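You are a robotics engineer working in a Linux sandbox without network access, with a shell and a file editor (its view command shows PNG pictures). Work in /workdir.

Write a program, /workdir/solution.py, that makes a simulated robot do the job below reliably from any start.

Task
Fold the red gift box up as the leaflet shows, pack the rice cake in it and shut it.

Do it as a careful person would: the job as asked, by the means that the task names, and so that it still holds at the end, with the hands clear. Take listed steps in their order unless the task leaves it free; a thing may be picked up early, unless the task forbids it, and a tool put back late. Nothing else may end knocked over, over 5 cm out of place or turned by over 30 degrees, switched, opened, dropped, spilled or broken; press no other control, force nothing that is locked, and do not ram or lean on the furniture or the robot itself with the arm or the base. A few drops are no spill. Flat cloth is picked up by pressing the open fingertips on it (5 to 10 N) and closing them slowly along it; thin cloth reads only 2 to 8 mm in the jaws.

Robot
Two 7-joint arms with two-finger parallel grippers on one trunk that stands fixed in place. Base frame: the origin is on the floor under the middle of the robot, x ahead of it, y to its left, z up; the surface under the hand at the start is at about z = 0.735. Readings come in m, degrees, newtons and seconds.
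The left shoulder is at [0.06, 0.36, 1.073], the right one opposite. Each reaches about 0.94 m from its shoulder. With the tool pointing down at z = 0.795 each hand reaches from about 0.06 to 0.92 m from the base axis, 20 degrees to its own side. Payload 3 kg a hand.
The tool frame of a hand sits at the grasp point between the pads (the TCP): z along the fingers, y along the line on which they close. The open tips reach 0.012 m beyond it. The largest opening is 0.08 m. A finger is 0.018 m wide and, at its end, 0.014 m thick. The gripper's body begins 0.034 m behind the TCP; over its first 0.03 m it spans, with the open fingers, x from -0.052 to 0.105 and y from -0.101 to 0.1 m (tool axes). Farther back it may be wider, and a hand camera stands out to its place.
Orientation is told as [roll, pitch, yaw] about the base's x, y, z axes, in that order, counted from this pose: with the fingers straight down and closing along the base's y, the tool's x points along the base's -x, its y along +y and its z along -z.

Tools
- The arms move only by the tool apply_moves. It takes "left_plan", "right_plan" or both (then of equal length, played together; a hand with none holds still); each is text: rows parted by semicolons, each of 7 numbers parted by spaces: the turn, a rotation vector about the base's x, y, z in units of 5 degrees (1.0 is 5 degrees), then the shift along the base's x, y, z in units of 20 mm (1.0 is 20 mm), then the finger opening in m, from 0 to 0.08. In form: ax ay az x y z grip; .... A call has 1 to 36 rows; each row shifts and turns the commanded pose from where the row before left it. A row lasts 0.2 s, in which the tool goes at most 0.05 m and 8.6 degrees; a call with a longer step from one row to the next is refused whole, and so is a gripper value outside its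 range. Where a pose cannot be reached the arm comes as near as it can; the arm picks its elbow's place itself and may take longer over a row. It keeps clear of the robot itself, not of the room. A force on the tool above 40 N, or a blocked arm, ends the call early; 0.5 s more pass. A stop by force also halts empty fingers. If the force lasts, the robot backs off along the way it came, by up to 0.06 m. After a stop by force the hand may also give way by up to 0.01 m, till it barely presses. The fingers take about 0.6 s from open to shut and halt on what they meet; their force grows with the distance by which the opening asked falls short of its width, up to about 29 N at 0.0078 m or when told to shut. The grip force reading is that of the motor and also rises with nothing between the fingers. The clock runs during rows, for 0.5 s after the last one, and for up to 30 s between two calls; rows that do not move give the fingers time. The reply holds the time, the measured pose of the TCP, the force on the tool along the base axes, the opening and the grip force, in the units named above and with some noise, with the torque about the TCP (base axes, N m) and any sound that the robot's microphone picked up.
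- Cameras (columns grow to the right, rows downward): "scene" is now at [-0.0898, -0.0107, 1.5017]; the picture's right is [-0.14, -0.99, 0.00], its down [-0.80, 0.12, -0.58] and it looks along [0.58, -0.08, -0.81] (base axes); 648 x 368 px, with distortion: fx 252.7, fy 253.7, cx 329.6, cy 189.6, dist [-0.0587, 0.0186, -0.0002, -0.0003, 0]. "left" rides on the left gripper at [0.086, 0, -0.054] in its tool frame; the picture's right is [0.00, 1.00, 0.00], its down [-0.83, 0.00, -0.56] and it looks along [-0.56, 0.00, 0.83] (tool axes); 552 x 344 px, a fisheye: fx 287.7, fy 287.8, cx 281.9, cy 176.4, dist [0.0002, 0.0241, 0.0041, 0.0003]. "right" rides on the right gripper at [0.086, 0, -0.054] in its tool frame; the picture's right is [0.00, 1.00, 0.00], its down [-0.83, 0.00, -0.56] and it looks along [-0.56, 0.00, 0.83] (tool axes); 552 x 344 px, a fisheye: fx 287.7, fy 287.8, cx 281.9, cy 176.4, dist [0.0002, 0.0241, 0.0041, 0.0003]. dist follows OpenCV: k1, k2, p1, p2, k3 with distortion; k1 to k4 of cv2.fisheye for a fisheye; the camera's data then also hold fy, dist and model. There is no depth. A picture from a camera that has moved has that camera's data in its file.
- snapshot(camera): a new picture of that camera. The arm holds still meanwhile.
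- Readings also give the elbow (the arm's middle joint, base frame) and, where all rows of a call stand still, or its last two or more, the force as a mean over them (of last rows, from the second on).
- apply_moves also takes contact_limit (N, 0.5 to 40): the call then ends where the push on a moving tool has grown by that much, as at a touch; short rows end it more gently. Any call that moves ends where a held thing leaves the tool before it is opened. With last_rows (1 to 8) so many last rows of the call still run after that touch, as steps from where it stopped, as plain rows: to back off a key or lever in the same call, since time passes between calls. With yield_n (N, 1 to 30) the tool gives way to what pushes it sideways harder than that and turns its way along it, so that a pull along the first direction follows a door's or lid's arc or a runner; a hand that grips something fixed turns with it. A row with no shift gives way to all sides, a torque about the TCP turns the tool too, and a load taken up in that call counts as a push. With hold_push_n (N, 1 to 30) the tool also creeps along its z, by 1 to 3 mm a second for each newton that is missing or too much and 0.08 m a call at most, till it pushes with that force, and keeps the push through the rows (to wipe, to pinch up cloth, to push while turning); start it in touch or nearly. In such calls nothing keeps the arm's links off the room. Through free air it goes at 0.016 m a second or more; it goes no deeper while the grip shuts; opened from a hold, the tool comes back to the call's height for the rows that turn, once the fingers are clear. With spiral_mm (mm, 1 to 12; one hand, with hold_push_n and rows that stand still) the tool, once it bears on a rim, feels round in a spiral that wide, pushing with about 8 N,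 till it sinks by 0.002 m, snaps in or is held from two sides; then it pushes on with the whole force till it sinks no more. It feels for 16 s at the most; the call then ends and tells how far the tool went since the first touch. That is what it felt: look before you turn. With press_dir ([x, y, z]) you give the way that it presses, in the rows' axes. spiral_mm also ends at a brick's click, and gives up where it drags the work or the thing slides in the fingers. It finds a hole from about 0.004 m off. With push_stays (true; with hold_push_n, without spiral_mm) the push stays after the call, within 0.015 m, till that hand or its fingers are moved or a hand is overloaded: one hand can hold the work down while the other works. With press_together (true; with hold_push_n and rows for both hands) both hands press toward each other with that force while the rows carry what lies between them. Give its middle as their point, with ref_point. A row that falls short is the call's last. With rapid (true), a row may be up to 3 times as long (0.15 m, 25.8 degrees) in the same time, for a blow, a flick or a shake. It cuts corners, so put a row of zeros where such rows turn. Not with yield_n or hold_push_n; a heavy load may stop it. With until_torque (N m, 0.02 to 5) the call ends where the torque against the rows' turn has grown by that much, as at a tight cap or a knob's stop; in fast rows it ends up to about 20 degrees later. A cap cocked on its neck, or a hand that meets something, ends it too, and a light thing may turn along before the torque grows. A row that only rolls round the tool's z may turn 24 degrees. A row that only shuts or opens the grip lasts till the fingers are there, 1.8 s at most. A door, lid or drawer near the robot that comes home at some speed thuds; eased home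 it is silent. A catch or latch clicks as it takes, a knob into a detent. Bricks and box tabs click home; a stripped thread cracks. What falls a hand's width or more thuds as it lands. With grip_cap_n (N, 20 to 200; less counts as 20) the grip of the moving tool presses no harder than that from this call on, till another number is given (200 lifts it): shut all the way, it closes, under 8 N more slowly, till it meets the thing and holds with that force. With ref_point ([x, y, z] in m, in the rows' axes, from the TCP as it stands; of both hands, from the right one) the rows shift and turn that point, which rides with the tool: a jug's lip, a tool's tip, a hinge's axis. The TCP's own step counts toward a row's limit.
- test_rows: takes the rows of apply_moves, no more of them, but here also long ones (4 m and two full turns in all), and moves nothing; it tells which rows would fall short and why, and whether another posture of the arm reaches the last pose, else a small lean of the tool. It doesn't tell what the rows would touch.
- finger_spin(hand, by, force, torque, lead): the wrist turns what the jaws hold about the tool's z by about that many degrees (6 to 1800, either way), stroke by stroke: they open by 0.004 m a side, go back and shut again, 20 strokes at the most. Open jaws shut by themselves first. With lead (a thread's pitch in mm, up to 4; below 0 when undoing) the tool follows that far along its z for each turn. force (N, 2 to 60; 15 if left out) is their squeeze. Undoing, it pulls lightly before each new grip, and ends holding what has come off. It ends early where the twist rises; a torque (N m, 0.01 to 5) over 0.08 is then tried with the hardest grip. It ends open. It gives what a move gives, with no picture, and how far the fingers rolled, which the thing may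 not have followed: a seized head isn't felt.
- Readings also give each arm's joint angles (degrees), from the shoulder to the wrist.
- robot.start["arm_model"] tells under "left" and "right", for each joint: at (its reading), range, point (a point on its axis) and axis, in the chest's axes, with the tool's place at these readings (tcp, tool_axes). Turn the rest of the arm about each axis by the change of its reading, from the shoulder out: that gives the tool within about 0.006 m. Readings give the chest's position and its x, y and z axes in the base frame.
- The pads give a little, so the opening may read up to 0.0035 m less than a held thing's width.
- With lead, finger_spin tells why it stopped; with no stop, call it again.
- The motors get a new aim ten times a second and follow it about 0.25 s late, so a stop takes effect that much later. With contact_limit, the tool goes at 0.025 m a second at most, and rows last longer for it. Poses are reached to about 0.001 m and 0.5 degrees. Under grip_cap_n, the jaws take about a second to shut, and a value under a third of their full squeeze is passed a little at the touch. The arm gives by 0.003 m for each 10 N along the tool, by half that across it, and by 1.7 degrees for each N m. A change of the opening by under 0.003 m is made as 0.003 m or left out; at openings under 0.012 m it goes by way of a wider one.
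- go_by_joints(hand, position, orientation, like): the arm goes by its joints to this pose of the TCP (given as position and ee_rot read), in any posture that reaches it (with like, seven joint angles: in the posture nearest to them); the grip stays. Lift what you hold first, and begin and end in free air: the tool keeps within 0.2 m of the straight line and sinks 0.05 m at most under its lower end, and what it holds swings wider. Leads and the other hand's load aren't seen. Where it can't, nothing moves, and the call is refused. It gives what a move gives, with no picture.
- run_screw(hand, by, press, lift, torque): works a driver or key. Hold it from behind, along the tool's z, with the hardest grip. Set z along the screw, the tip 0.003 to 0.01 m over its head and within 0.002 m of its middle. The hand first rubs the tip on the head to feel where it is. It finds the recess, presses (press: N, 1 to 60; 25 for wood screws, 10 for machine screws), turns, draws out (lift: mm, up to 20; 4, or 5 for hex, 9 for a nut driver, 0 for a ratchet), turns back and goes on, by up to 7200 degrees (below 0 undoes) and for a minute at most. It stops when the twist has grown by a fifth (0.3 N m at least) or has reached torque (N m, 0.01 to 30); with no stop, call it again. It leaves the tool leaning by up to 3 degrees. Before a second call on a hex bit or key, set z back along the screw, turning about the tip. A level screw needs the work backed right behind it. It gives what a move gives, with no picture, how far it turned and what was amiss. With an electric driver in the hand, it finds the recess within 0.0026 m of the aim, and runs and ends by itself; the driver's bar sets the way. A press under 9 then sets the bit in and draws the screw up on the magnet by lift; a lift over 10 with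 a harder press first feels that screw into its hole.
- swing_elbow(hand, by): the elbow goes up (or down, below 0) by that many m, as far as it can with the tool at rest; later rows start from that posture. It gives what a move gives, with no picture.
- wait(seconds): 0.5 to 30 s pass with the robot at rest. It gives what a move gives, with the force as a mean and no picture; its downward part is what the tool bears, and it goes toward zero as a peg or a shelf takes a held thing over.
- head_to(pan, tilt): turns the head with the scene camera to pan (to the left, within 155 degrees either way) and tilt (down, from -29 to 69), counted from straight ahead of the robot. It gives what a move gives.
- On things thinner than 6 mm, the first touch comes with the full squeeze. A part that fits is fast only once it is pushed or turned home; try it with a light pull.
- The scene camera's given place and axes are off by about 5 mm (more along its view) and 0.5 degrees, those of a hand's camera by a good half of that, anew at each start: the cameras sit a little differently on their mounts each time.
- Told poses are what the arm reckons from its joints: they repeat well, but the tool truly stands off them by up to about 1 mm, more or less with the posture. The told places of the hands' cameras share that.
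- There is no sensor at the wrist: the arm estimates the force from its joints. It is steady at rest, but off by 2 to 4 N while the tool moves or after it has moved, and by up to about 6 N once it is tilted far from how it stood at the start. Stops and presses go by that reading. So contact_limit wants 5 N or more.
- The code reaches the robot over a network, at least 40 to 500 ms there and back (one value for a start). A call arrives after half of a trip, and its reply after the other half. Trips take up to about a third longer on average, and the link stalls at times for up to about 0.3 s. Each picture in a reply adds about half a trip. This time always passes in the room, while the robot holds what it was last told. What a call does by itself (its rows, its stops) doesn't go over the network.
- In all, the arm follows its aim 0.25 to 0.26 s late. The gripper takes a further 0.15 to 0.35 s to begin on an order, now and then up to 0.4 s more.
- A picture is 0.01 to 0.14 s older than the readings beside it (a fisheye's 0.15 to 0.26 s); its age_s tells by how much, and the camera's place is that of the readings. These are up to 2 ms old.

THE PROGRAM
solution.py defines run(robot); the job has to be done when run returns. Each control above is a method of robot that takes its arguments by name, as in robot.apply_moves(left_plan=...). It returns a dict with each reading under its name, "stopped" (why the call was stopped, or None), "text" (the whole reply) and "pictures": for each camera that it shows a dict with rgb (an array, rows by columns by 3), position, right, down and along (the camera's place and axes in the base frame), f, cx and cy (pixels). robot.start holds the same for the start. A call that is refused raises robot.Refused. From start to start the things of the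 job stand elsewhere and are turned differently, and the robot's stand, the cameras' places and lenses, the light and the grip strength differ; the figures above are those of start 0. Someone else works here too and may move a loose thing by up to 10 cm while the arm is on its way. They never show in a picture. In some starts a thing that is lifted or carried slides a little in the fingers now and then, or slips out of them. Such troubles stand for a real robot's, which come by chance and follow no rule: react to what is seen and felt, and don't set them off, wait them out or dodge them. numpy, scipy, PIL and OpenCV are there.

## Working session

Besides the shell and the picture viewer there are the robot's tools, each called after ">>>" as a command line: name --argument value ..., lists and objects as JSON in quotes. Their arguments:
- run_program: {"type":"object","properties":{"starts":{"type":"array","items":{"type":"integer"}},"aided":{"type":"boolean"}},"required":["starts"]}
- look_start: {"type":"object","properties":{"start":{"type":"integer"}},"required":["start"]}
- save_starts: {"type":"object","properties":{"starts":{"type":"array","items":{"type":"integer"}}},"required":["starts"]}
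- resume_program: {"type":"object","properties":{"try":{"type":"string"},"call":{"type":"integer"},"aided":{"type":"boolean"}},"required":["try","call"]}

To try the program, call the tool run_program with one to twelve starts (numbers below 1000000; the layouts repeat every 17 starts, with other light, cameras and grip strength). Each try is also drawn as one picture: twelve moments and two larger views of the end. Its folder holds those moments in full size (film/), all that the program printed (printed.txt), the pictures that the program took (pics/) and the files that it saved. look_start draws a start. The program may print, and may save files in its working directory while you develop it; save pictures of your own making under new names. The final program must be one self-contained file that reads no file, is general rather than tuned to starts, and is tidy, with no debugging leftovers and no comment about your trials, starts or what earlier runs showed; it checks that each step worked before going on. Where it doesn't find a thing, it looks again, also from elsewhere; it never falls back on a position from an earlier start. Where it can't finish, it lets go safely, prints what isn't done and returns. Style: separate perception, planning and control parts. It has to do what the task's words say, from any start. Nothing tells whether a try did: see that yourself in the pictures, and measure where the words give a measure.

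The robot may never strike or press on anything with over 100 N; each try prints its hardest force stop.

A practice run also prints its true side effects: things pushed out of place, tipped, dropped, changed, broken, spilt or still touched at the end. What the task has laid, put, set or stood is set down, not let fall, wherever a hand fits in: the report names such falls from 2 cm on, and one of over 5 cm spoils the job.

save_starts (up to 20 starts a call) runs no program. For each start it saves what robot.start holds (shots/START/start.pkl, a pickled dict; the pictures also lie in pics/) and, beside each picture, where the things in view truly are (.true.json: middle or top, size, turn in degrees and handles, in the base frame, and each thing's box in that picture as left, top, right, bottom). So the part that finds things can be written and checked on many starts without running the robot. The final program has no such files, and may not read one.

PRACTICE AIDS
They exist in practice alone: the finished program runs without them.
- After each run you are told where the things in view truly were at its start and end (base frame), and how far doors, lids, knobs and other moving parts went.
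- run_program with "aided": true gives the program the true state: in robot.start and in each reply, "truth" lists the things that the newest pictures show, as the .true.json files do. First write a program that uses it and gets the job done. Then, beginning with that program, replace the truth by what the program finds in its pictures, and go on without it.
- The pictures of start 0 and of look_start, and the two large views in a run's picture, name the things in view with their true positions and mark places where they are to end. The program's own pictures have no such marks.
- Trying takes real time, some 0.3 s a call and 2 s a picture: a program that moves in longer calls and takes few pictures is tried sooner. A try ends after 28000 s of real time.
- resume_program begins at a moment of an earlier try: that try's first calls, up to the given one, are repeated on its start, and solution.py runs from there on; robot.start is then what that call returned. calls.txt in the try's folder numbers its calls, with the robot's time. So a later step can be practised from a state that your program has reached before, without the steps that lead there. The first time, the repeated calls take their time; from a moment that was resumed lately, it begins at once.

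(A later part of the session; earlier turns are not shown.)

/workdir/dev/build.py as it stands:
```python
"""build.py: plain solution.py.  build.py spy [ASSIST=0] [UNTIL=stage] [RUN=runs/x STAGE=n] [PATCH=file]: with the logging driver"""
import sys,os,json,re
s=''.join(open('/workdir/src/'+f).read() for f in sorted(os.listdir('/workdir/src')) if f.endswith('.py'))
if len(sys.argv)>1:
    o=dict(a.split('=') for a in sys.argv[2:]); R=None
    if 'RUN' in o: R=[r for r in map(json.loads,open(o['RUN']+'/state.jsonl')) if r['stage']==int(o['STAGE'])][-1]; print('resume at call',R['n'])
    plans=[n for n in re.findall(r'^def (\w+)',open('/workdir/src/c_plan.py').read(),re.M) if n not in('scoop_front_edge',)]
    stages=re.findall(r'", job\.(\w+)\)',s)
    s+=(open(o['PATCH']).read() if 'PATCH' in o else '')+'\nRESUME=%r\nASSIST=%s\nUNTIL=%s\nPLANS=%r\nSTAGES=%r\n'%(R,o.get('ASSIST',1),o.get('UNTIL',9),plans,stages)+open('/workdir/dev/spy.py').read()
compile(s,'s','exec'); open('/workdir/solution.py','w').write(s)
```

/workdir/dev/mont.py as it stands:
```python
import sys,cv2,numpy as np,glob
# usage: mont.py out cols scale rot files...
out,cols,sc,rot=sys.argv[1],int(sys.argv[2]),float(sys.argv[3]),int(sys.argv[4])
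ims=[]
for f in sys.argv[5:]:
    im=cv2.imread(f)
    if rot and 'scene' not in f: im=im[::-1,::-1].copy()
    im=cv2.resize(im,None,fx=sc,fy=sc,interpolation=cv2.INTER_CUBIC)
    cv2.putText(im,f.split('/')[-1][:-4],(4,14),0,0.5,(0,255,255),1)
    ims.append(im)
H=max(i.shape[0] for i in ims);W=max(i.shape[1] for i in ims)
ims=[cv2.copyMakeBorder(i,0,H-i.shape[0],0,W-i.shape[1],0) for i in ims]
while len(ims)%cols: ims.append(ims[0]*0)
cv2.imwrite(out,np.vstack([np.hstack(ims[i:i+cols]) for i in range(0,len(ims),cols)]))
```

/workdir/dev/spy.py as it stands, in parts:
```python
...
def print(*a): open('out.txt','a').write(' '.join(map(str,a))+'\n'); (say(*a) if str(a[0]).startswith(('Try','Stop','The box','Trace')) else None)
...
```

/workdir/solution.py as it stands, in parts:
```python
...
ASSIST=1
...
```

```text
truly, at the end (base frame, m): red gift box left wall top middle [0.503, -0.117, 0.805], turned to 87.5 degrees (shut 90.0, open 0.0); red gift box right wall top middle [0.483, -0.306, 0.804], turned to 89.4 degrees (shut 90.0, open 0.0); red gift box left outer wall middle [0.503, -0.113, 0.775], turned to 89.5 degrees (shut 90.0, open 0.0); red gift box right outer wall middle [0.483, -0.31, 0.775], turned to 89.5 degrees (shut 90.0, open 0.0); red gift box left lid wing middle [0.504, -0.125, 0.784], turned to 88.9 degrees (shut 90.0, open 0.0); red gift box right lid wing middle [0.486, -0.299, 0.784], turned to 88.9 degrees (shut 90.0, open 0.0); red gift box lid middle [0.495, -0.212, 0.805], turned to 89.8 degrees (shut 90.0, open 0.0); red gift box tuck flap middle [0.45, -0.207, 0.779], turned to 89.6 degrees (shut 90.0, open 0.0); red gift box front wall middle [0.446, -0.207, 0.775], turned to 89.8 degrees (shut 90.0, open 0.0); gift box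 work board middle [0.622, -0.164, 0.739], turned -88.0 degrees; gift box leaflet middle [0.801, -0.158, 0.877], turned -88.0 degrees
truly, parts that move: red gift box right back ear turns from 90 (shut) to 0 (open) degrees: 0 at the start, -0.2 to 90 on the way, 89.4 at the end; red gift box right inner wall turns from 90 (shut) to 0 (open) degrees: -0 at the start, -0.1 to 109.7 on the way, 89.9 at the end; red gift box right wall top turns from 90 (shut) to 0 (open) degrees: -0 at the start, -0 to 92.2 on the way, 89.4 at the end; red gift box right outer wall turns from 90 (shut) to 0 (open) degrees: 0 at the start, 0 to 90.4 on the way, 89.5 at the end; red gift box right lid wing turns from 90 (shut) to 0 (open) degrees: 0 at the start, -0.8 to 107.6 on the way, 88.9 at the end; red gift box right front ear turns from 90 (shut) to 0 (open) degrees: -0 at the start, -0 to 90 on the way, 89.4 at the end; red gift box back wall turns from 90 (shut) to 0 (open) degrees: -0 at the start, -0 to 98.1 on the way, 91.1 at the end; red gift box lid turns from 90 (shut) to 0 (open) degrees: -0 at the start, -51.2 to 89.9 on the way, 89.8 at the end
Trying to fold the right double wall: it has not worked yet.
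Trying to shut the lid: it has not worked yet.
The box is folded, packed and shut.

start 13: the program ran to its end; ended at 394 s after 214 calls; force stops 2, the hardest at 59 N; side effects: none; picture: runs/036_start13/film.png
truly, at the start (base frame, m): red gift box middle [0.42, -0.109, 0.745], turned -89.0 degrees; rice cake middle [0.524, 0.124, 0.765], turned -92.0 degrees; red gift box inside top [0.424, -0.109, 0.747], turned -89.0 degrees; red gift box right inner wall middle [0.425, -0.302, 0.745], turned to -0.0 degrees (shut 90.0, open 0.0); red gift box right lid wing middle [0.572, -0.214, 0.745], turned to 0.0 degrees (shut 90.0, open 0.0); red gift box right back ear middle [0.497, -0.222, 0.745], turned to 0.0 degrees (shut 90.0, open 0.0); red gift box right wall top middle [0.424, -0.27, 0.745], turned to -0.0 degrees (shut 90.0, open 0.0); red gift box right outer wall middle [0.423, -0.237, 0.745], turned to 0.0 degrees (shut 90.0, open 0.0); red gift box left inner wall middle [0.415, 0.083, 0.745], turned to -0.0 degrees (shut 90.0, open 0.0); red gift box right front ear middle [0.348, -0.226, 0.745], turned to -0.0 degrees (shut 90.0, open 0.0); red gift box left lid wing middle [0.567, 0.003, 0.745], turned to 0.0 degrees (shut 90.0, open 0.0); red gift box lid middle [0.57, -0.106, 0.745], turned to -0.0 degrees (shut 90.0, open 0.0); red gift box left back ear middle [0.491, 0.008, 0.745], turned to 0.0 degrees (shut 90.0, open 0.0); red gift box left wall top middle [0.416, 0.051, 0.745], turned to -0.0 degrees (shut 90.0, open 0.0); red gift box back wall middle [0.496, -0.107, 0.745], turned to -0.0 degrees (shut 90.0, open 0.0); gift box work board middle [0.605, -0.105, 0.739], turned -89.0 degrees
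truly, at the end (base frame, m): red gift box left wall top middle [0.461, -0.093, 0.804], turned to 88.9 degrees (shut 90.0, open 0.0); red gift box right wall top middle [0.463, -0.283, 0.805], turned to 88.6 degrees (shut 90.0, open 0.0); red gift box left outer wall middle [0.461, -0.089, 0.775], turned to 89.5 degrees (shut 90.0, open 0.0); red gift box left lid wing middle [0.464, -0.101, 0.782], turned to 88.9 degrees (shut 90.0, open 0.0); red gift box right outer wall middle [0.463, -0.287, 0.775], turned to 89.5 degrees (shut 90.0, open 0.0); red gift box right lid wing middle [0.466, -0.275, 0.782], turned to 88.9 degrees (shut 90.0, open 0.0); red gift box lid middle [0.464, -0.188, 0.804], turned to 91.4 degrees (shut 90.0, open 0.0); gift box work board middle [0.605, -0.105, 0.739], turned -89.0 degrees; red gift box tuck flap middle [0.419, -0.188, 0.777], turned to 88.1 degrees (shut 90.0, open 0.0); red gift box front wall middle [0.415, -0.188, 0.775], turned to 89.4 degrees (shut 90.0, open 0.0); gift box leaflet middle [0.784, -0.1, 0.877], turned -89.0 degrees
truly, parts that move: red gift box right inner wall turns from 90 (shut) to 0 (open) degrees: -0 at the start, -0 to 109.4 on the way, 90.7 at the end; red gift box right lid wing turns from 90 (shut) to 0 (open) degrees: 0 at the start, -0.7 to 115.8 on the way, 88.9 at the end; red gift box right back ear turns from 90 (shut) to 0 (open) degrees: 0 at the start, -1.1 to 90 on the way, 89.4 at the end; red gift box right wall top turns from 90 (shut) to 0 (open) degrees: -0 at the start, -0 to 92 on the way, 88.6 at the end; red gift box right outer wall turns from 90 (shut) to 0 (open) degrees: 0 at the start, 0 to 90.4 on the way, 89.5 at the end; red gift box left inner wall turns from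 90 (shut) to 0 (open) degrees: -0 at the start, -0 to 108.4 on the way, 90.4 at the end; red gift box right front ear turns from 90 (shut) to 0 (open) degrees: -0 at the start, -0 to 90 on the way, 89.4 at the end; red gift box left lid wing turns from 90 (shut) to 0 (open) degrees: 0 at the start, 0 to 107.1 on the way, 88.9 at the end
Trying to take hold of the box: stopped in row 6 (left hand): the force on the tool passed its limit at 42 N (the readings are from after the stop); the commanded pose is now the measured one.
Trying to guide the wings into the box: it has not worked yet.
The box is folded, packed and shut.

start 14: the program ran to its end; ended at 323 s after 179 calls; force stops 0; side effects: gift roll broken; picture: runs/036_start14/film.png
truly, at the start (base frame, m): red gift box middle [0.383, -0.075, 0.745], turned -89.0 degrees; rice cake middle [0.549, 0.181, 0.765], turned -161.0 degrees; red gift box inside top [0.387, -0.075, 0.747], turned -89.0 degrees; red gift box right lid wing middle [0.534, -0.181, 0.745], turned to 0.0 degrees (shut 90.0, open 0.0); red gift box right back ear middle [0.458, -0.189, 0.745], turned to 0.0 degrees (shut 90.0, open 0.0); red gift box right inner wall middle [0.385, -0.267, 0.745], turned to -0.0 degrees (shut 90.0, open 0.0); red gift box right wall top middle [0.384, -0.235, 0.745], turned to -0.0 degrees (shut 90.0, open 0.0); red gift box right outer wall middle [0.384, -0.203, 0.745], turned to 0.0 degrees (shut 90.0, open 0.0); gift box leaflet middle [0.746, -0.071, 0.877], turned -89.0 degrees; red gift box lid middle [0.533, -0.073, 0.745], turned to -0.0 degrees (shut 90.0, open 0.0); red gift box tuck flap middle [0.604, -0.072, 0.745], turned to -0.0 degrees (shut 90.0, open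 0.0); gift box work board middle [0.568, -0.073, 0.739], turned -89.0 degrees; red gift box left lid wing middle [0.532, 0.035, 0.745], turned to 0.0 degrees (shut 90.0, open 0.0); red gift box left back ear middle [0.456, 0.041, 0.745], turned to 0.0 degrees (shut 90.0, open 0.0); red gift box left inner wall middle [0.381, 0.118, 0.745], turned to -0.0 degrees (shut 90.0, open 0.0); red gift box back wall middle [0.459, -0.074, 0.745], turned to -0.0 degrees (shut 90.0, open 0.0)
truly, at the end (base frame, m): red gift box middle [0.459, -0.229, 0.745], turned -92.0 degrees; rice cake middle [0.584, 0.192, 0.762], turned -158.0 degrees; red gift box inside top [0.463, -0.23, 0.747], turned -92.0 degrees; red gift box right lid wing middle [0.539, -0.34, 0.832], turned to 0.0 degrees (shut 90.0, open 0.0); red gift box right wall top middle [0.457, -0.325, 0.805], turned to 83.4 degrees (shut 90.0, open 0.0); red gift box right outer wall middle [0.457, -0.328, 0.775], turned to 89.5 degrees (shut 90.0, open 0.0); red gift box right inner wall middle [0.457, -0.321, 0.777], turned to 95.9 degrees (shut 90.0, open 0.0); red gift box tuck flap middle [0.598, -0.233, 0.875], turned to -1.5 degrees (shut 90.0, open 0.0); red gift box lid middle [0.542, -0.232, 0.832], turned to -51.6 degrees (shut 90.0, open 0.0); gift box leaflet middle [0.746, -0.071, 0.877], turned -89.0 degrees; red gift box left lid wing middle [0.532, -0.138, 0.848], turned to 72.9 degrees (shut 90.0, open 0.0); gift box work board middle [0.568, -0.073, 0.739], turned -89.0 degrees; red gift box left wall top middle [0.462, -0.134, 0.805], turned to 85.6 degrees (shut 90.0, open 0.0); red gift box back wall middle [0.506, -0.231, 0.775], turned to 89.3 degrees (shut 90.0, open 0.0); red gift box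 front wall middle [0.412, -0.228, 0.775], turned to 89.5 degrees (shut 90.0, open 0.0); red gift box left outer wall middle [0.462, -0.131, 0.775], turned to 89.5 degrees (shut 90.0, open 0.0)
truly, parts that move: red gift box right lid wing turns from 90 (shut) to 0 (open) degrees: 0 at the start, -0.3 to 0.5 on the way, 0 at the end; red gift box right back ear turns from 90 (shut) to 0 (open) degrees: 0 at the start, -0.1 to 90 on the way, 89.4 at the end; red gift box right inner wall turns from 90 (shut) to 0 (open) degrees: -0 at the start, -0 to 110.7 on the way, 95.9 at the end; red gift box right wall top turns from 90 (shut) to 0 (open) degrees: -0 at the start, -0 to 92.6 on the way, 83.4 at the end; red gift box right outer wall turns from 90 (shut) to 0 (open) degrees: 0 at the start, 0 to 90.4 on the way, 89.5 at the end; red gift box lid turns from 90 (shut) to 0 (open) degrees: -0 at the start, -51.8 to 4.1 on the way, -51.6 at the end; red gift box tuck flap turns from 90 (shut) to 0 (open) degrees: -0 at the start, -1.5 to 2.1 on the way, -1.5 at the end; red gift box left lid wing turns from 90 (shut) to 0 (open) degrees: 0 at the start, 0 to 73.2 on the way, 72.9 at the end
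Trying to pick the rice cake up: it has not worked yet.
Trying to pick the rice cake up: it has not worked yet.
Trying to pick the rice cake up: it has not worked yet.
Stopped: could not pick the rice cake up. Not done: packing the rice cake, lid wings and tuck flap, shutting the lid.

start 15: the program ran to its end; ended at 54 s after 32 calls; force stops 0; side effects: none; picture: runs/036_start15/film.png
truly, at the start (base frame, m): red gift box middle [0.364, -0.133, 0.745], turned -88.0 degrees; rice cake middle [0.507, 0.112, 0.765], turned 130.0 degrees; red gift box inside top [0.368, -0.132, 0.747], turned -88.0 degrees; red gift box left lid wing middle [0.51, -0.02, 0.745], turned to 0.0 degrees (shut 90.0, open 0.0); red gift box left back ear middle [0.434, -0.015, 0.745], turned to 0.0 degrees (shut 90.0, open 0.0); red gift box left inner wall middle [0.358, 0.06, 0.745], turned to -0.0 degrees (shut 90.0, open 0.0); red gift box left wall top middle [0.359, 0.028, 0.745], turned to -0.0 degrees (shut 90.0, open 0.0); red gift box right inner wall middle [0.37, -0.325, 0.745], turned to -0.0 degrees (shut 90.0, open 0.0); red gift box right wall top middle [0.369, -0.293, 0.745], turned to -0.0 degrees (shut 90.0, open 0.0); red gift box right back ear middle [0.442, -0.245, 0.745], turned to 0.0 degrees (shut 90.0, open 0.0); red gift box left outer wall middle [0.36, -0.005, 0.745], turned to 0.0 degrees (shut 90.0, open 0.0); red gift box right outer wall middle [0.368, -0.261, 0.745], turned to 0.0 degrees (shut 90.0, open 0.0); red gift box right lid wing middle [0.517, -0.236, 0.745], turned to 0.0 degrees (shut 90.0, open 0.0); red gift box right front ear middle [0.293, -0.25, 0.745], turned to -0.0 degrees (shut 90.0, open 0.0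); red gift box lid middle [0.514, -0.128, 0.745], turned to -0.0 degrees (shut 90.0, open 0.0); red gift box back wall middle [0.44, -0.13, 0.745], turned to -0.0 degrees (shut 90.0, open 0.0)
truly, at the end (base frame, m): red gift box middle [0.314, -0.14, 0.745], turned -90.0 degrees; rice cake middle [0.507, 0.112, 0.765], turned 130.0 degrees; red gift box inside top [0.318, -0.14, 0.747], turned -90.0 degrees; red gift box right wall top middle [0.314, -0.301, 0.745], turned to -0.0 degrees (shut 90.0, open 0.0); red gift box right outer wall middle [0.314, -0.268, 0.745], turned to 0.0 degrees (shut 90.0, open 0.0); red gift box right inner wall middle [0.314, -0.333, 0.745], turned to 0.0 degrees (shut 90.0, open 0.0); red gift box right front ear middle [0.239, -0.255, 0.745], turned to 0.0 degrees (shut 90.0, open 0.0); red gift box right back ear middle [0.388, -0.255, 0.745], turned to 0.0 degrees (shut 90.0, open 0.0); red gift box left wall top middle [0.314, 0.021, 0.745], turned to 0.0 degrees (shut 90.0, open 0.0); red gift box left outer wall middle [0.314, -0.012, 0.745], turned to 0.0 degrees (shut 90.0, open 0.0); red gift box left inner wall middle [0.314, 0.053, 0.746], turned to 0.0 degrees (shut 90.0, open 0.0); red gift box left front ear middle [0.239, -0.025, 0.745], turned to 0.0 degrees (shut 90.0, open 0.0); red gift box left back ear middle [0.388, -0.025, 0.745], turned to 0.0 degrees (shut 90.0, open 0.0); red gift box right lid wing middle [0.464, -0.248, 0.745], turned to 0.0 degrees (shut 90.0, open 0.0); red gift box front wall middle [0.238, -0.14, 0.745], turned to 0.0 degrees (shut 90.0, open 0.0); red gift box back wall middle [0.39, -0.14, 0.745], turned to 0.0 degrees (shut 90.0, open 0.0)
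truly, parts that move: red gift box left lid wing turns from 90 (shut) to 0 (open) degrees: 0 at the start, 0 to 0 on the way, 0 at the end; red gift box left back ear turns from 90 (shut) to 0 (open) degrees: 0 at the start, 0 to 0 on the way, 0 at the end; red gift box left inner wall turns from 90 (shut) to 0 (open) degrees: -0 at the start, -0 to -0 on the way, 0 at the end; red gift box left wall top turns from 90 (shut) to 0 (open) degrees: -0 at the start, -0 to -0 on the way, 0 at the end; red gift box right inner wall turns from 90 (shut) to 0 (open) degrees: -0 at the start, -0 to -0 on the way, 0 at the end; red gift box right wall top turns from 90 (shut) to 0 (open) degrees: -0 at the start, -0 to -0 on the way, -0 at the end; red gift box right back ear turns from 90 (shut) to 0 (open) degrees: 0 at the start, 0 to 0 on the way, 0 at the end; red gift box left outer wall turns from 90 (shut) to 0 (open) degrees: 0 at the start, 0 to 0 on the way, 0 at the end
Trying to slide the blank over the board's edge: a hand fell short.
Trying to slide the blank over the board's edge: a hand fell short.
Trying to slide the blank over the board's edge: a hand fell short.
Stopped: could not slide the blank over the board's edge. Not done: front and back wall, ears and outer walls, inner walls, opening the lid, packing the rice cake, lid wings and tuck flap, shutting the lid.
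```

```bash
cd /workdir
cut -c1-330 runs/036_start15/out.txt | head -12; echo; cut -c1-260 runs/036_start0/out.txt | sed -n '13,28p'; echo; cut -c1-330 runs/036_start7/out.txt | tail -12 | head -6
```

```text
6 survey t=11 d[-11.  -3.] y2 t0 |  | l[ 1. -2.  1.] g76.0/0 r[-0.  1. -0.] g76.0/0 
10 survey t=14 d[-11.  -3.] y2 t0 |  | l[-0. -1. -0.] g76.0/0 r[0. 2. 1.] g76.0/0 
    calibrate 13 [-0. -1. -0.] [ 1. -2.  5. -2.  1.  1.] [ 0. -1.  4. -2.  5.  0.] [ 1. -2.  4.  1.  0. -2.]
    cake 13 [507. 112. 765.] t0 err [-2. -1. -0.  1.] 
15 slide_forward t=25 d[-49.  -5.] y-1 t0 |  | l[-0. -2. -1.] g3.6/0 r[-0. -0. -2.] g4.2/0 HOP right hand out of reach, approached as far as the arm can: row 24 (row 24: the arm can't take that pose from this posture; short by 0.02 m and 2.0 degrees) TROUBLE a hand fell short
Trying to slide the blank over the board's edge: a hand fell short.
16 draw_back t=27 d[-49.  -5.] y-1 t0 |  | l[ 1. -2. -2.] g3.6/0 r[ 1. -1.  0.] g4.2/0 
    look 19 3.6s guess[49.  5.  1.] got[ 1. -2. -0.]  
20 slide_forward t=36 d[-1.  2.] y-1 t0 |  | l[ 0. -1. -1.] g3.6/0 r[-1.  0. -2.] g4.2/0 right hand out of reach, approached as far as the arm can: row 19 (row 19: the arm would meet the robot's body; short by 0.015 m and 1.0 degrees) TROUBLE a hand fell short
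Trying to slide the blank over the board's edge: a hand fell short.
21 draw_back t=38 d[-1.  2.] y-1 t0 |  | l[ 0. -3. -2.] g3.6/0 r[ 1.  1. -0.] g4.2/0 
    look 24 2.8s guess[ 1. -2.  1.] got[-1. -2.  1.] F+8 ASSIST

30 set_cake_down t=39 d[ 0. -0.] y-0 t0 |  | l[-1. -0.  1.] g60.3/0 r[ 1. -0. -1.] g75.9/0 
31 over_cake t=41 d[ 0. -0.] y-0 t0 |  | l[-1. -1.  1.] g72.3/0 r[ 0. -0. -0.] g75.9/0 
    cake 34 [591. 155. 756.] t0 err [-2. -1. -0.  0.] 
35 survey t=45 d[ 0. -0.] y-0 t0 |  | l[ 1. -1.  1.] g76.4/0 r[ 0. -1. -1.] g75.9/0 
37 slide_forward t=55 d[-47.  -5.] y-1 t0 |  | l[-1. -0.  1.] g4.7/0 r[-0.  0. -1.] g4.4/0 HOP right hand out of reach, approached as far as the arm can: row 23 (row 23: the arm can't take that pose from this posture; short by 0.02 m and 2.0 degrees) TROUBLE a
Trying to slide the blank over the board's edge: a hand fell short.
38 draw_back t=56 d[-47.  -5.] y-1 t0 |  | l[ 0. -1.  1.] g4.7/0 r[-0. -0. -1.] g4.4/0 right hand out of reach, approached as far as the arm can: row 1 (row 1: joint 4 at its end (1 is at the shoulder); short by 0.019 m and 0.0 degrees) TROUBLE a hand fell sho
Trying to ease the back crease: a hand fell short.
39 draw_back t=58 d[-47.  -5.] y-1 t0 |  | l[-0.  0.  1.] g4.7/0 r[ 0.  0. -1.] g4.4/0 
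    look 42 2.8s guess[47.  6.  1.] got[ 0.  0. -0.]  
43 press_blank t=66 d[-0. -0.] y0 t0 |  | l[-0. -1.  2.] g4.7/0 r[-6. -2. 29.] g75.7/0 
44 ease_back_crease t=73 d[2. 1.] y-1 t3 | B=3 | l[-1. -1.  3.] g23.9/0 r[-3. -1. 28.] g75.7/0 
46 press_blank+leave_front_edge t=77 d[2. 1.] y-1 t0 | B=12 | l[-1. -0.  3.] g23.9/0 r[1. 0. 4.] g75.4/0 STOP stopped in row 8 (right hand): the force on the tool passed its limit at 40 N (the readings are from after the STOP stopped in row 8 (right hand): the
Trying to ease the back crease: stopped in row 8 (right hand): the force on the tool passed its limit at 43 N (the readings are from after the stop); the commanded pose is now the measured one.
47 draw_back t=79 d[3. 1.] y-1 t12 |  | l[-0. -1.  2.] g23.9/0 r[ 0. -0.  1.] g75.7/0 
    look 50 2.0s guess[-3. -1.  1.] got[-0.  1.  0.] F+24 B-14 ASSIST

59 hold_side_flap~ t=85 d[-0. -1.] y0 t0 |  | l[-0.  1. -1.] g76.4/0 r[-6.  4. 28.] g45.8/0 
63 fold_back_wall~ t=92 d[ 1. -2.] y0 t0 |  | l[-0.  0.  1.] g76.4/0 r[-5.  3. 27.] g45.8/0 HOP HOP left hand out of reach, approached as far as the arm can: row 3 (row 3: the arm is stretched; short by 0.019 m and 0.0 degrees) TROUBLE a hand fell short
Trying to fold the back wall: a hand fell short.
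64 draw_back t=93 d[ 1. -2.] y0 t0 |  | l[ 1.  0. -1.] g76.4/0 r[-5.  3. 28.] g45.8/0 
    look 67 2.4s guess[-1.  2.  0.] got[ 1.  1. -1.] F+8 ASSIST
69 hold_side_flap~ t=100 d[0. 1.] y0 t0 |  | l[ 1.  1. -0.] g76.4/0 r[-3.  0. 16.] g46.0/0 STOP stopped in row 9 (right hand): the force on the tool passed its limit at 41 N (the readings are from after the
```

```bash
cd /workdir && sed -n '/over_cake/,$p' runs/036_start14/out.txt | cut -c1-200 | head -34; grep -h -A1 "lift_cake" runs/036_start{2,4,6,9,10,11,12,13}/out.txt | grep -v "^--" | sed 's/d\[.*| l/l/; s/ r\[.*g40.0.[0-9]*//' | cut -c1-120
```

```text
129 over_cake t=269 d[-0.  0.] y-0 t0 |  | l[-1. -0. -0.] g72.0/0 r[-1.  0.  0.] g40.5/0 
    cake 132 [549. 181. 765.] t0 err [-0. -0. -1.  0.] 
133 over_cake t=271 d[-0.  0.] y-0 t0 |  | l[-1.  0.  1.] g72.0/0 r[-0. -0.  0.] g40.5/0 
    cake 136 [549. 181. 765.] t0 err [-1. -0. -2.  0.] 
137 over_cake t=273 d[-0.  0.] y-0 t0 |  | l[-1.  2.  0.] g72.0/0 r[-0. -0.  1.] g40.5/0 
138 astride_cake t=276 d[-0.  0.] y-0 t0 |  | l[-2.  1.  0.] g72.0/0 r[-0. -0.  1.] g40.5/0 
    cake 141 [549. 181. 765.] t0 err [-1. -0. -0.  3.] 
143 lift_cake t=280 d[-0. -1.] y-0 t0 |  | l[-0. -0. -1.] g34.2/0 r[-1. -0.  1.] g40.5/0 STOP stopped in row 3 (left hand): the held thing left the tool; the commanded pose is now the measured one
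144 set_cake_down t=284 d[-0.  0.] y-0 t0 |  | l[-1.  0. -1.] g59.7/0 r[-0.  1.  1.] g40.5/0 
Trying to pick the rice cake up: it has not worked yet.
145 over_cake t=286 d[-0.  0.] y-0 t0 |  | l[-1.  1.  0.] g71.6/0 r[-0.  0.  1.] g40.5/0 
    cake 148 [552. 181. 765.] t0 err [ 0.  1. -2.  1.] 
149 over_cake t=288 d[-0.  0.] y-0 t0 |  | l[-1. -0.  0.] g71.6/0 r[ 0. -0. -0.] g40.5/0 
    cake 152 [552. 181. 765.] t0 err [-2.  1. -2.  1.] 
153 over_cake t=291 d[-0.  0.] y-0 t0 |  | l[-1. -0.  0.] g71.6/0 r[ 1. -0. -0.] g40.5/0 
154 astride_cake t=293 d[-0.  0.] y-0 t0 |  | l[-0.  0.  1.] g71.6/0 r[ 1. -0. -0.] g40.5/0 
    cake 157 [552. 181. 765.] t0 err [-4.  0. -0.  2.] 
159 lift_cake t=298 d[-0.  0.] y-0 t0 |  | l[ 0. -0. -3.] g34.4/2 r[ 1. -0. -0.] g40.5/0 STOP stopped in row 2 (left hand): the held thing left the tool; the commanded pose is now the measured one
160 set_cake_down t=302 d[-0.  0.] y-0 t0 |  | l[-1. -1. -2.] g59.7/0 r[-0.  0. -1.] g40.5/0 
Trying to pick the rice cake up: it has not worked yet.
161 over_cake t=304 d[-0.  0.] y-0 t0 |  | l[-1. -1. -0.] g71.6/0 r[-1.  1. -2.] g40.5/0 
    cake 164 [558. 185. 765.] t0 err [-1.  1. -2. -0.] 
165 over_cake t=306 d[-0.  0.] y-0 t0 |  | l[-0. -0. -0.] g71.6/0 r[ 0.  0. -2.] g40.5/0 
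    cake 168 [558. 185. 765.] t0 err [-2.  1. -2.  1.] 
169 over_cake t=308 d[-0.  0.] y-0 t0 |  | l[-1. -1.  1.] g71.6/0 r[ 0.  0. -2.] g40.5/0 
170 astride_cake t=310 d[-0.  0.] y-0 t0 |  | l[-1.  0.  0.] g71.6/0 r[ 1.  0. -2.] g40.5/0 
    cake 173 [558. 185. 765.] t0 err None ASSIST
175 lift_cake t=315 d[-0.  0.] y-0 t0 |  | l[-1.  1. -4.] g33.8/1 r[ 1.  1. -1.] g40.5/0 STOP stopped in row 3 (left hand): the held thing left the tool; the commanded pose is now the measured one
176 set_cake_down t=319 d[-0.  0.] y-0 t0 |  | l[ 0. -0. -2.] g60.4/0 r[ 1.  1. -1.] g40.5/0 
Trying to pick the rice cake up: it has not worked yet.
Stopped: could not pick the rice cake up. Not done: packing the rice cake, lid wings and tuck flap, shutting the lid.
177  t=320 d[-0.  0.] y-0 t0 |  | l[ 0.  0. -2.] g60.4/0 r[ 1.  1. -1.] g40.5/0 
178 draw_back t=321 d[-0.  0.] y-0 t0 |  | l[-0.  1. -1.] g60.4/0 r[-1.  2. -1.] g40.5/0 
179 draw_back t=323 d[-0.  0.] y-0 t0 |  | l[-1.  1. -1.] g60.4/0 r[ 0.  2. -2.] g40.5/0 
147 lift_cake t=312 l[ 2. -0. -2.] g35.6/9 r[1. 0. 0.] g40.3/0 
148 bring_cake+lay_cake t=316 l[ 3. -1. -1.] g35.6/9 r[ 0. -1.  1.] g40.3/0 
149 lift_cake t=297 l[ 2.  1. -2.] g35.9/8 r[-1. -1. -1.] g40.5/0 
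150 bring_cake+lay_cake t=303 l[ 3.  3. -3.] g35.9/8 r[-1. -1.  1.] g40.5/0 
147 lift_cake t=256 l[ 0. -0. -3.] g36.1/7 r[-0. -0. -0.] g40.6/0 
148 bring_cake+lay_cake t=260 l[ 1.  1. -3.] g36.1/6 r[ 0.  1. -0.] g40.6/0 
148 lift_cake t=274 l[-1.  1. -5.] g35.5/8 r[-0.  1.  1.] g40.5/0 
149 bring_cake+lay_cake t=279 l[-2. -1. -4.] g35.5/8 r[1. 0. 2.] g40.5/0 
28 lift_cake t=37 l[-0. -1. -2.] g36.1/7 r[0. 1. 0.] g76.0/0 
29 set_cake_down t=45 l[ 1. -0. -0.] g60.1/0 r[-1.  1. -2.] g76.0/0 
165 lift_cake t=344 l[ 1. -1. -4.] g36.4/6 r[0. 1. 2.] g39.5/0 
166 bring_cake+lay_cake t=350 l[ 2. -0. -1.] g36.5/6 r[-1.  1.  0.] g39.5/0 
146 lift_cake t=314 l[ 1. -2. -3.] g36.6/9 r[ 3. -1. -0.] g40.4/0 
147 bring_cake+lay_cake t=320 l[-0. -1. -3.] g36.6/9 r[ 2. -0.  0.] g40.4/0 
154 lift_cake t=281 l[ 2. -2.  0.] g35.7/7 r[-0.  1. -1.] g40.3/0 
155 bring_cake+lay_cake t=287 l[ 0. -3. -3.] g35.7/8 r[ 2. -1. -0.] g40.3/0 
149 lift_cake t=272 l[-1. -0. -3.] g36.2/8 r[ 0.  1. -0.] g40.4/0 
150 bring_cake+lay_cake t=276 l[ 0. -2. -2.] g36.2/8 r[-0.  2. -2.] g40.4/0 
```

```bash
cd /workdir && cat > dev/lg2.py <<'E'
import json,sys,numpy as np
np.set_printoptions(precision=1,suppress=True,linewidth=200)
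run,a,b=sys.argv[1],int(sys.argv[2]),int(sys.argv[3]); hand=sys.argv[4]; things=sys.argv[5:]
for r in map(json.loads,open(run+'/log.jsonl')):
    if a<=r['n']<=b and r['call']!='snapshot':
        th={t['name'].replace('red gift box ',''):t for t in r.get('truth',[])}
        print(r['n'],r['call'][:5],r['time_s'],np.array(r[hand+'_position'])*1000,r[hand+'_ee_rot'],r[hand+'_force'],'g%.1f/%.1f'%(r[hand+'_finger_gap']*1000,r[hand+'_grip_force']),'rows',len(r['args'].get(hand+'_plan','').split(';')),(r.get('stopped') or '')[:50],*[(th[k].get('now'),) if 'now' in th[k] else (th[k]['centre'],th[k]['size'],th[k]['yaw'],th[k]['tilt']) for k in things if k in th])
E
for n in "141 144" "158 160" "174 176"; do python3 dev/lg2.py runs/036_start14 $n left "rice cake"; done; for s in 2 4 6 9 10 11 12 13 14; do echo $s $(grep -m1 take_front_wall runs/036_start$s/out.txt | grep -o "g[0-9.]*/[0-9]*" | head -1) $(grep -m1 "take_lid" runs/036_start$s/out.txt | grep -o "g[0-9.]*/[0-9]*" | tail -1); done; grep -h "held\|inside" runs/036_start*/out.txt | grep "^   "
```

```text
142 apply 278.4 [548.7 180.5 769.7] [0.1, 0.0, -160.6] [-2.2, 1.7, 0.1] g28.9/16.9 rows 6 stopped in row 3 (left hand): the held thing left  ([0.549, 0.18, 0.765], [0.142, 0.046, 0.041], -161.0, 1)
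143 apply 280.3 [548.1 180.5 789.6] [0.1, 0.0, -160.6] [-0.5, -0.2, -0.9] g34.2/0.1 rows 6  ([0.552, 0.179, 0.765], [0.142, 0.046, 0.041], -163.0, 4)
144 apply 284.5 [548.2 180.7 874.4] [-0.1, 0.3, -158.4] [-0.8, 0.2, -1.4] g59.7/0.1 rows 15  ([0.552, 0.181, 0.765], [0.142, 0.046, 0.041], -158.0, 0)
158 apply 295.6 [550.  181.2 768.6] [0.2, 0.2, -157.1] [0.6, 0.7, 0.9] g28.3/15.1 rows 6 stopped in row 2 (left hand): the held thing left  ([0.552, 0.182, 0.765], [0.142, 0.046, 0.041], -157.0, 0)
159 apply 297.7 [549.8 182.6 787.5] [0.2, 0.2, -157.1] [0.1, -0.3, -2.7] g34.4/1.9 rows 7  ([0.552, 0.183, 0.777], [0.142, 0.046, 0.041], -157.0, 13)
160 apply 301.9 [548.5 181.6 873.9] [0.1, -0.2, -156.1] [-1.1, -0.5, -1.5] g59.7/0.1 rows 15  ([0.558, 0.185, 0.765], [0.142, 0.046, 0.041], -156.0, 0)
174 apply 313.0 [556.3 186.9 768.8] [0.1, 0.0, -155.0] [-0.6, 0.8, 0.3] g33.8/1.6 rows 6 stopped in row 3 (left hand): the held thing left  ([0.557, 0.187, 0.765], [0.142, 0.046, 0.041], -155.0, 0)
175 apply 314.9 [556.2 186.4 787.9] [0.1, 0.0, -155.0] [-0.9, 0.8, -4.1] g33.8/1.4 rows 6  ([0.557, 0.186, 0.778], [0.142, 0.046, 0.041], -155.0, 13)
176 apply 319.1 [557.4 185.  874.7] [0.0, -0.1, -156.0] [0.4, -0.3, -1.9] g60.4/0.0 rows 15  ([0.584, 0.192, 0.762], [0.142, 0.046, 0.041], -158.0, 1)
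2 g2.9/41 g2.9/41
4 g2.7/43 g2.7/42
6 g2.9/31 g2.9/31
9 g3.0/28 g2.7/29
10 g2.9/20 g2.9/20
11 g2.8/35 g2.8/35
12 g2.7/40 g2.7/40
13 g2.9/39 g2.9/39
14 g2.9/38 g2.9/38
    held 169 [ 464. -166.  868.] t14 err [-1. -1. -0. -0.] 
    inside True [14.  0. 23.] 
    held 150 [ 463. -158.  870.] t14 err [-1. -2. -2.  0.] 
    inside True [14.  4. 23.] 
    held 158 [ 478. -215.  869.] t14 err [-1. -4. -2. -3.] 
    inside True [13.  2. 23.] 
    held 153 [ 463. -181.  868.] t14 err [ 1. -5. -1. -1.] 
    inside True [14.  6. 23.] 
    held 151 [ 447. -163.  868.] t14 err [ 0. -2. -0. -1.] 
    inside True [14.  2. 23.] 
    held 153 [ 465. -250.  868.] t14 err [ 0. -5. -1. -2.] 
    inside True [14.  3. 23.] 
    held 151 [ 458. -202.  868.] t16 err [-0. -7. -1. -2.] ASSIST
    inside True [16.  0. 23.] 
    held 152 [ 460. -162.  868.] t15 err [-0. -3. -1. -0.] 
    inside True [12. -0. 23.] 
```

```bash
cd /workdir && python3 dev/mont.py dev/a.png 3 0.8 0 runs/036_start14/pics/{140,156,172}_left.png 2>&1 | tail -1; ls runs/036_start14/pics | sed -n '200,204p'
```

```text
193_scene.png
194_left.json
194_left.png
195_right.json
195_right.png
```

```bash
cd /workdir && ls -d runs/03[0-2]*; grep -n -i "cake" runs/030_*/out.txt runs/031_*/out.txt | sed 's/d\[.*| l/l/' | cut -c1-190 | head -40; grep -n "cake" -A14 dev/r7.py dev/r8.py 2>/dev/null | cut -c1-200 | head -40
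```

```text
runs/030_start0
runs/030_start1
runs/030_start16
runs/030_start2
runs/030_start6
runs/031_start0
runs/032_start12
runs/032_start16
runs/032_start5
runs/032_start8
runs/030_start0/out.txt:1:{'name': 'rice cake', 'centre': [0.488, 0.082, 0.765], 'size': [0.142, 0.046, 0.041], 'yaw': -3.0, 'tilt': 0, 'foot_top_z': [0.744, 0.785]}
runs/030_start0/out.txt:5:   gap 55.10 grip 0.10 [-0.3, -0.3, 1.2] {'name': 'rice cake', 'centre': [0.488, 0.082, 0.765], 'size': [0.142, 0.046, 0.041], 'yaw': -3.0, 'tilt': 0, 'foot_top_z':
runs/030_start0/out.txt:7:   gap 48.90 grip 0.00 [-0.3, -0.6, 1.0] {'name': 'rice cake', 'centre': [0.488, 0.082, 0.765], 'size': [0.142, 0.046, 0.041], 'yaw': -3.0, 'tilt': 0, 'foot_top_z':
runs/030_start0/out.txt:9:   gap 46.00 grip 0.70 [-0.2, 0.5, 1.3] {'name': 'rice cake', 'centre': [0.488, 0.082, 0.765], 'size': [0.142, 0.046, 0.041], 'yaw': -3.0, 'tilt': 0, 'foot_top_z': 
runs/030_start0/out.txt:11:   gap 40.60 grip 3.10 [-0.5, 0.3, 1.6] {'name': 'rice cake', 'centre': [0.488, 0.082, 0.765], 'size': [0.142, 0.046, 0.041], 'yaw': -3.0, 'tilt': 0, 'foot_top_z':
runs/030_start0/out.txt:13:   gap 34.30 grip 11.60 [-0.5, 0.7, 3.0] {'name': 'rice cake', 'centre': [0.489, 0.082, 0.765], 'size': [0.142, 0.046, 0.041], 'yaw': -3.0, 'tilt': 3, 'foot_top_z'
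runs/030_start0/out.txt:15:   gap 40.00 grip 1.80 [-0.3, -0.8, -0.8] {'name': 'rice cake', 'centre': [0.488, 0.082, 0.769], 'size': [0.142, 0.046, 0.041], 'yaw': -3.0, 'tilt': 7, 'foot_top_z
runs/030_start0/out.txt:17:   gap 39.30 grip 0.00 [-0.2, 0.3, 1.5] {'name': 'rice cake', 'centre': [0.488, 0.081, 0.765], 'size': [0.142, 0.046, 0.041], 'yaw': -3.0, 'tilt': 0, 'foot_top_z':
runs/030_start0/out.txt:19:   gap 70.50 grip 0.00 [-1.2, 0.2, 1.2] {'name': 'rice cake', 'centre': [0.488, 0.081, 0.765], 'size': [0.142, 0.046, 0.041], 'yaw': -3.0, 'tilt': 0, 'foot_top_z':
dev/r7.py:23:    c=t.r.things['rice cake']; print(c); f=t.f
dev/r7.py-24-    t.f=Frame(np.array(c['centre'])*1000,c['yaw'])
dev/r7.py-25-    P=lambda z,g:Pose(np.array([0,0,z],float),attitude(),g)
dev/r7.py-26-    t.do(go(beat(left=P(120,70)))); t.snap('left'); t.do(go(beat(BRISK,left=P(6,70))))
dev/r7.py:27:    def rd(): R=t.a.reply; print('   gap %.2f grip %.2f'%(R['left_finger_gap']*1000,R['left_grip_force']),R['left_force'],t.r.things['rice cake'])
dev/r7.py-28-    for g in (55,49,46,43,40):
dev/r7.py-29-        t.do(go(beat(left=P(6,g)),beat(rows=3))); rd()
dev/r7.py-30-        if t.a.reply['left_grip_force']>4.5: break
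dev/r7.py-31-    t.snap('left')
dev/r7.py-32-    t.do(go(beat(FOLD,left=P(50,g)),beat(rows=4))); rd(); t.snap('left')
dev/r7.py-33-    t.do(go(beat(left=P(150,g)),beat(left=P(50,g)),beat(rows=2))); rd()
dev/r7.py-34-    t.do(go(beat(FOLD,left=P(6,g)),beat(left=P(6,70)),beat(left=P(150,70)))); rd(); t.f=f
dev/r7.py-35-    t.do(slide_forward,40); t.loc(); t.do(ease_back_crease); t.do(fold_front_wall); t.loc()
dev/r7.py-36-    W=lambda a,g:wall_grip(a,40,g,reach=40)._replace(axes=attitude(-90,back=-25))
dev/r7.py-37-    def press(a): return tips(about(FRONT,48,180-a,30)+(3*np.sin(np.radians(a)),0,1.5),attitude(-90,back=-10,side=10),0)
dev/r7.py-38-    for low in (30,0):
dev/r7.py-39-        t.do(go(beat(left=[shifted(press(80),u=-40,z=70),shifted(press(90),z=30)]),beat(BRISK,left=press(90)),beat(FOLD,left=[press(a) for a in steps(80,low)]),beat(rows=3)))
dev/r7.py-40-        t.do(go(beat(BRISK,left=[press(a) for a in steps(low,90)]),beat(left=shifted(press(90),z=40)),beat(rows=2)))
dev/r7.py-41-def script(t):
--
dev/r8.py:66:    c=t.r.things['rice cake']; f=t.f
dev/r8.py-67-    t.f=Frame(np.array(c['centre'])*1000,c['yaw'])
dev/r8.py-68-    P=lambda z,g,**k:Pose(np.array([0,0,z],float),attitude(**k),g)
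dev/r8.py-69-    hop(t,'left',P(120,70),60); t.do(go(beat(BRISK,left=P(6,60))))
dev/r8.py:70:    def rd(): R=t.a.reply; c=t.r.things['rice cake']; print('   gap %.2f grip %.2f'%(R['left_finger_gap']*1000,R['left_grip_force']),R['left_force'],c['centre'],c['tilt'],c['size'])
dev/r8.py-71-    rd(); t.do(go(beat(left=P(6,38)))); rd(); t.do(go(beat(rows=4))); rd()
dev/r8.py-72-    t.do(go(beat(FOLD,left=P(50,38)),beat(rows=4))); rd()
dev/r8.py-73-    t.do(go(beat(left=P(150,38,side=20)),beat(left=P(50,38)),beat(rows=2))); rd()
dev/r8.py-74-    t.do(go(beat(FOLD,left=P(6,38)),beat(left=P(6,60)))); rd()
dev/r8.py-75-    t.do(go(beat(left=P(6,22)),beat(rows=3))); rd()
dev/r8.py-76-    t.do(go(beat(left=P(6,70)),beat(left=P(150,70)))); rd(); t.snap('left'); t.f=f
dev/r8.py-77-    hop(t,'right',tips((203,-110,120),attitude(90,back=-12),4),50)
dev/r8.py-78-    t.do(slide_forward,40); t.loc(); t.do(ease_back_crease); t.do(fold_front_wall); t.loc()
dev/r8.py-79-    def press(a): return tips(about(FRONT,48,180-a,50)+(8*np.sin(np.radians(a)),0,1.5),attitude(-90,back=-15,side=5),0)
dev/r8.py-80-    def flatten(low,hold):
dev/r8.py-81-        t.do(go(beat(left=[shifted(press(80),u=-50,z=60),shifted(press(90),z=40)]),beat(BRISK,left=press(90)),beat(FOLD,left=[press(a) for a in steps(80,low)]),beat(rows=hold)))
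dev/r8.py-82-        t.do(go(beat(BRISK,left=[press(a) for a in steps(low,90)]),beat(left=shifted(press(90),z=40)),beat(rows=2)))
dev/r8.py-83-    flatten(30,1); flatten(0,1); t.do(refold,90,1); t.do(refold,90,36); flatten(0,36); t.do(go(beat(rows=25)))
```

```bash
cd /workdir && python3 - <<'E'
import json
for r in map(json.loads,open('runs/036_start14/log.jsonl')):
    if r['n'] in(142,143): print(r['args']['left_plan']); print([l for l in r['text'].split('\n') if not l.startswith(('right','chest','head','left_e','left_j','left_ft'))])
E
sed -n '140,146p' runs/036_start14/calls.txt | cut -c1-150; sed -n '146,150p' runs/036_start13/calls.txt | cut -c1-100
```

```text
0.00000 0.00000 0.00000 0.00000 0.00000 0.00000 0.03420;0.00000 0.00000 0.00000 0.00000 0.00000 0.00000 0.03420;0.00000 0.00000 0.00000 0.00000 0.00000 0.00000 0.03420;0.00000 0.00000 0.00000 0.00000 0.00000 0.00000 0.03420;0.00000 0.00000 0.00000 0.00000 0.00000 0.50000 0.03420;0.00000 0.00000 0.00000 0.00000 0.00000 0.50000 0.03420
['time_s: 278.4', 'left_position: [0.5487, 0.1805, 0.7697]', 'left_force: [-2.2, 1.7, 0.1]', 'left_finger_gap: 0.0289', 'left_grip_force: 16.9', "left joints allow a turn about the tool's z of: [110.0, -210.0]", 'stopped in row 3 (left hand): the held thing left the tool; the commanded pose is now the measured one']
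0.00629 0.00220 -0.01080 -0.00350 0.00294 -0.00333 0.03420;0.00629 0.00221 -0.01080 -0.00350 0.00294 -0.00333 0.03420;0.00629 0.00221 -0.01080 -0.00350 0.00294 -0.00333 0.03420;0.00000 0.00000 0.00000 0.00000 0.00000 0.00000 0.03420;0.00000 0.00000 0.00000 0.00000 0.00000 0.50000 0.03420;0.00000 0.00000 0.00000 0.00000 0.00000 0.50000 0.03420
['time_s: 280.3', 'left_position: [0.5481, 0.1805, 0.7896]', 'left_force: [-0.5, -0.2, -0.9]', 'left_finger_gap: 0.0342', 'left_grip_force: 0.1', "left joints allow a turn about the tool's z of: [110.0, -300.0]"]
140 276.2 s snapshot
141 276.5 s snapshot
142 278.4 s apply_moves
143 280.3 s apply_moves
144 284.5 s apply_moves
145 286.2 s apply_moves
146 286.4 s snapshot
146 269.1 s snapshot
147 269.3 s snapshot
148 269.5 s snapshot
149 272.0 s apply_moves
150 275.9 s apply_moves
```

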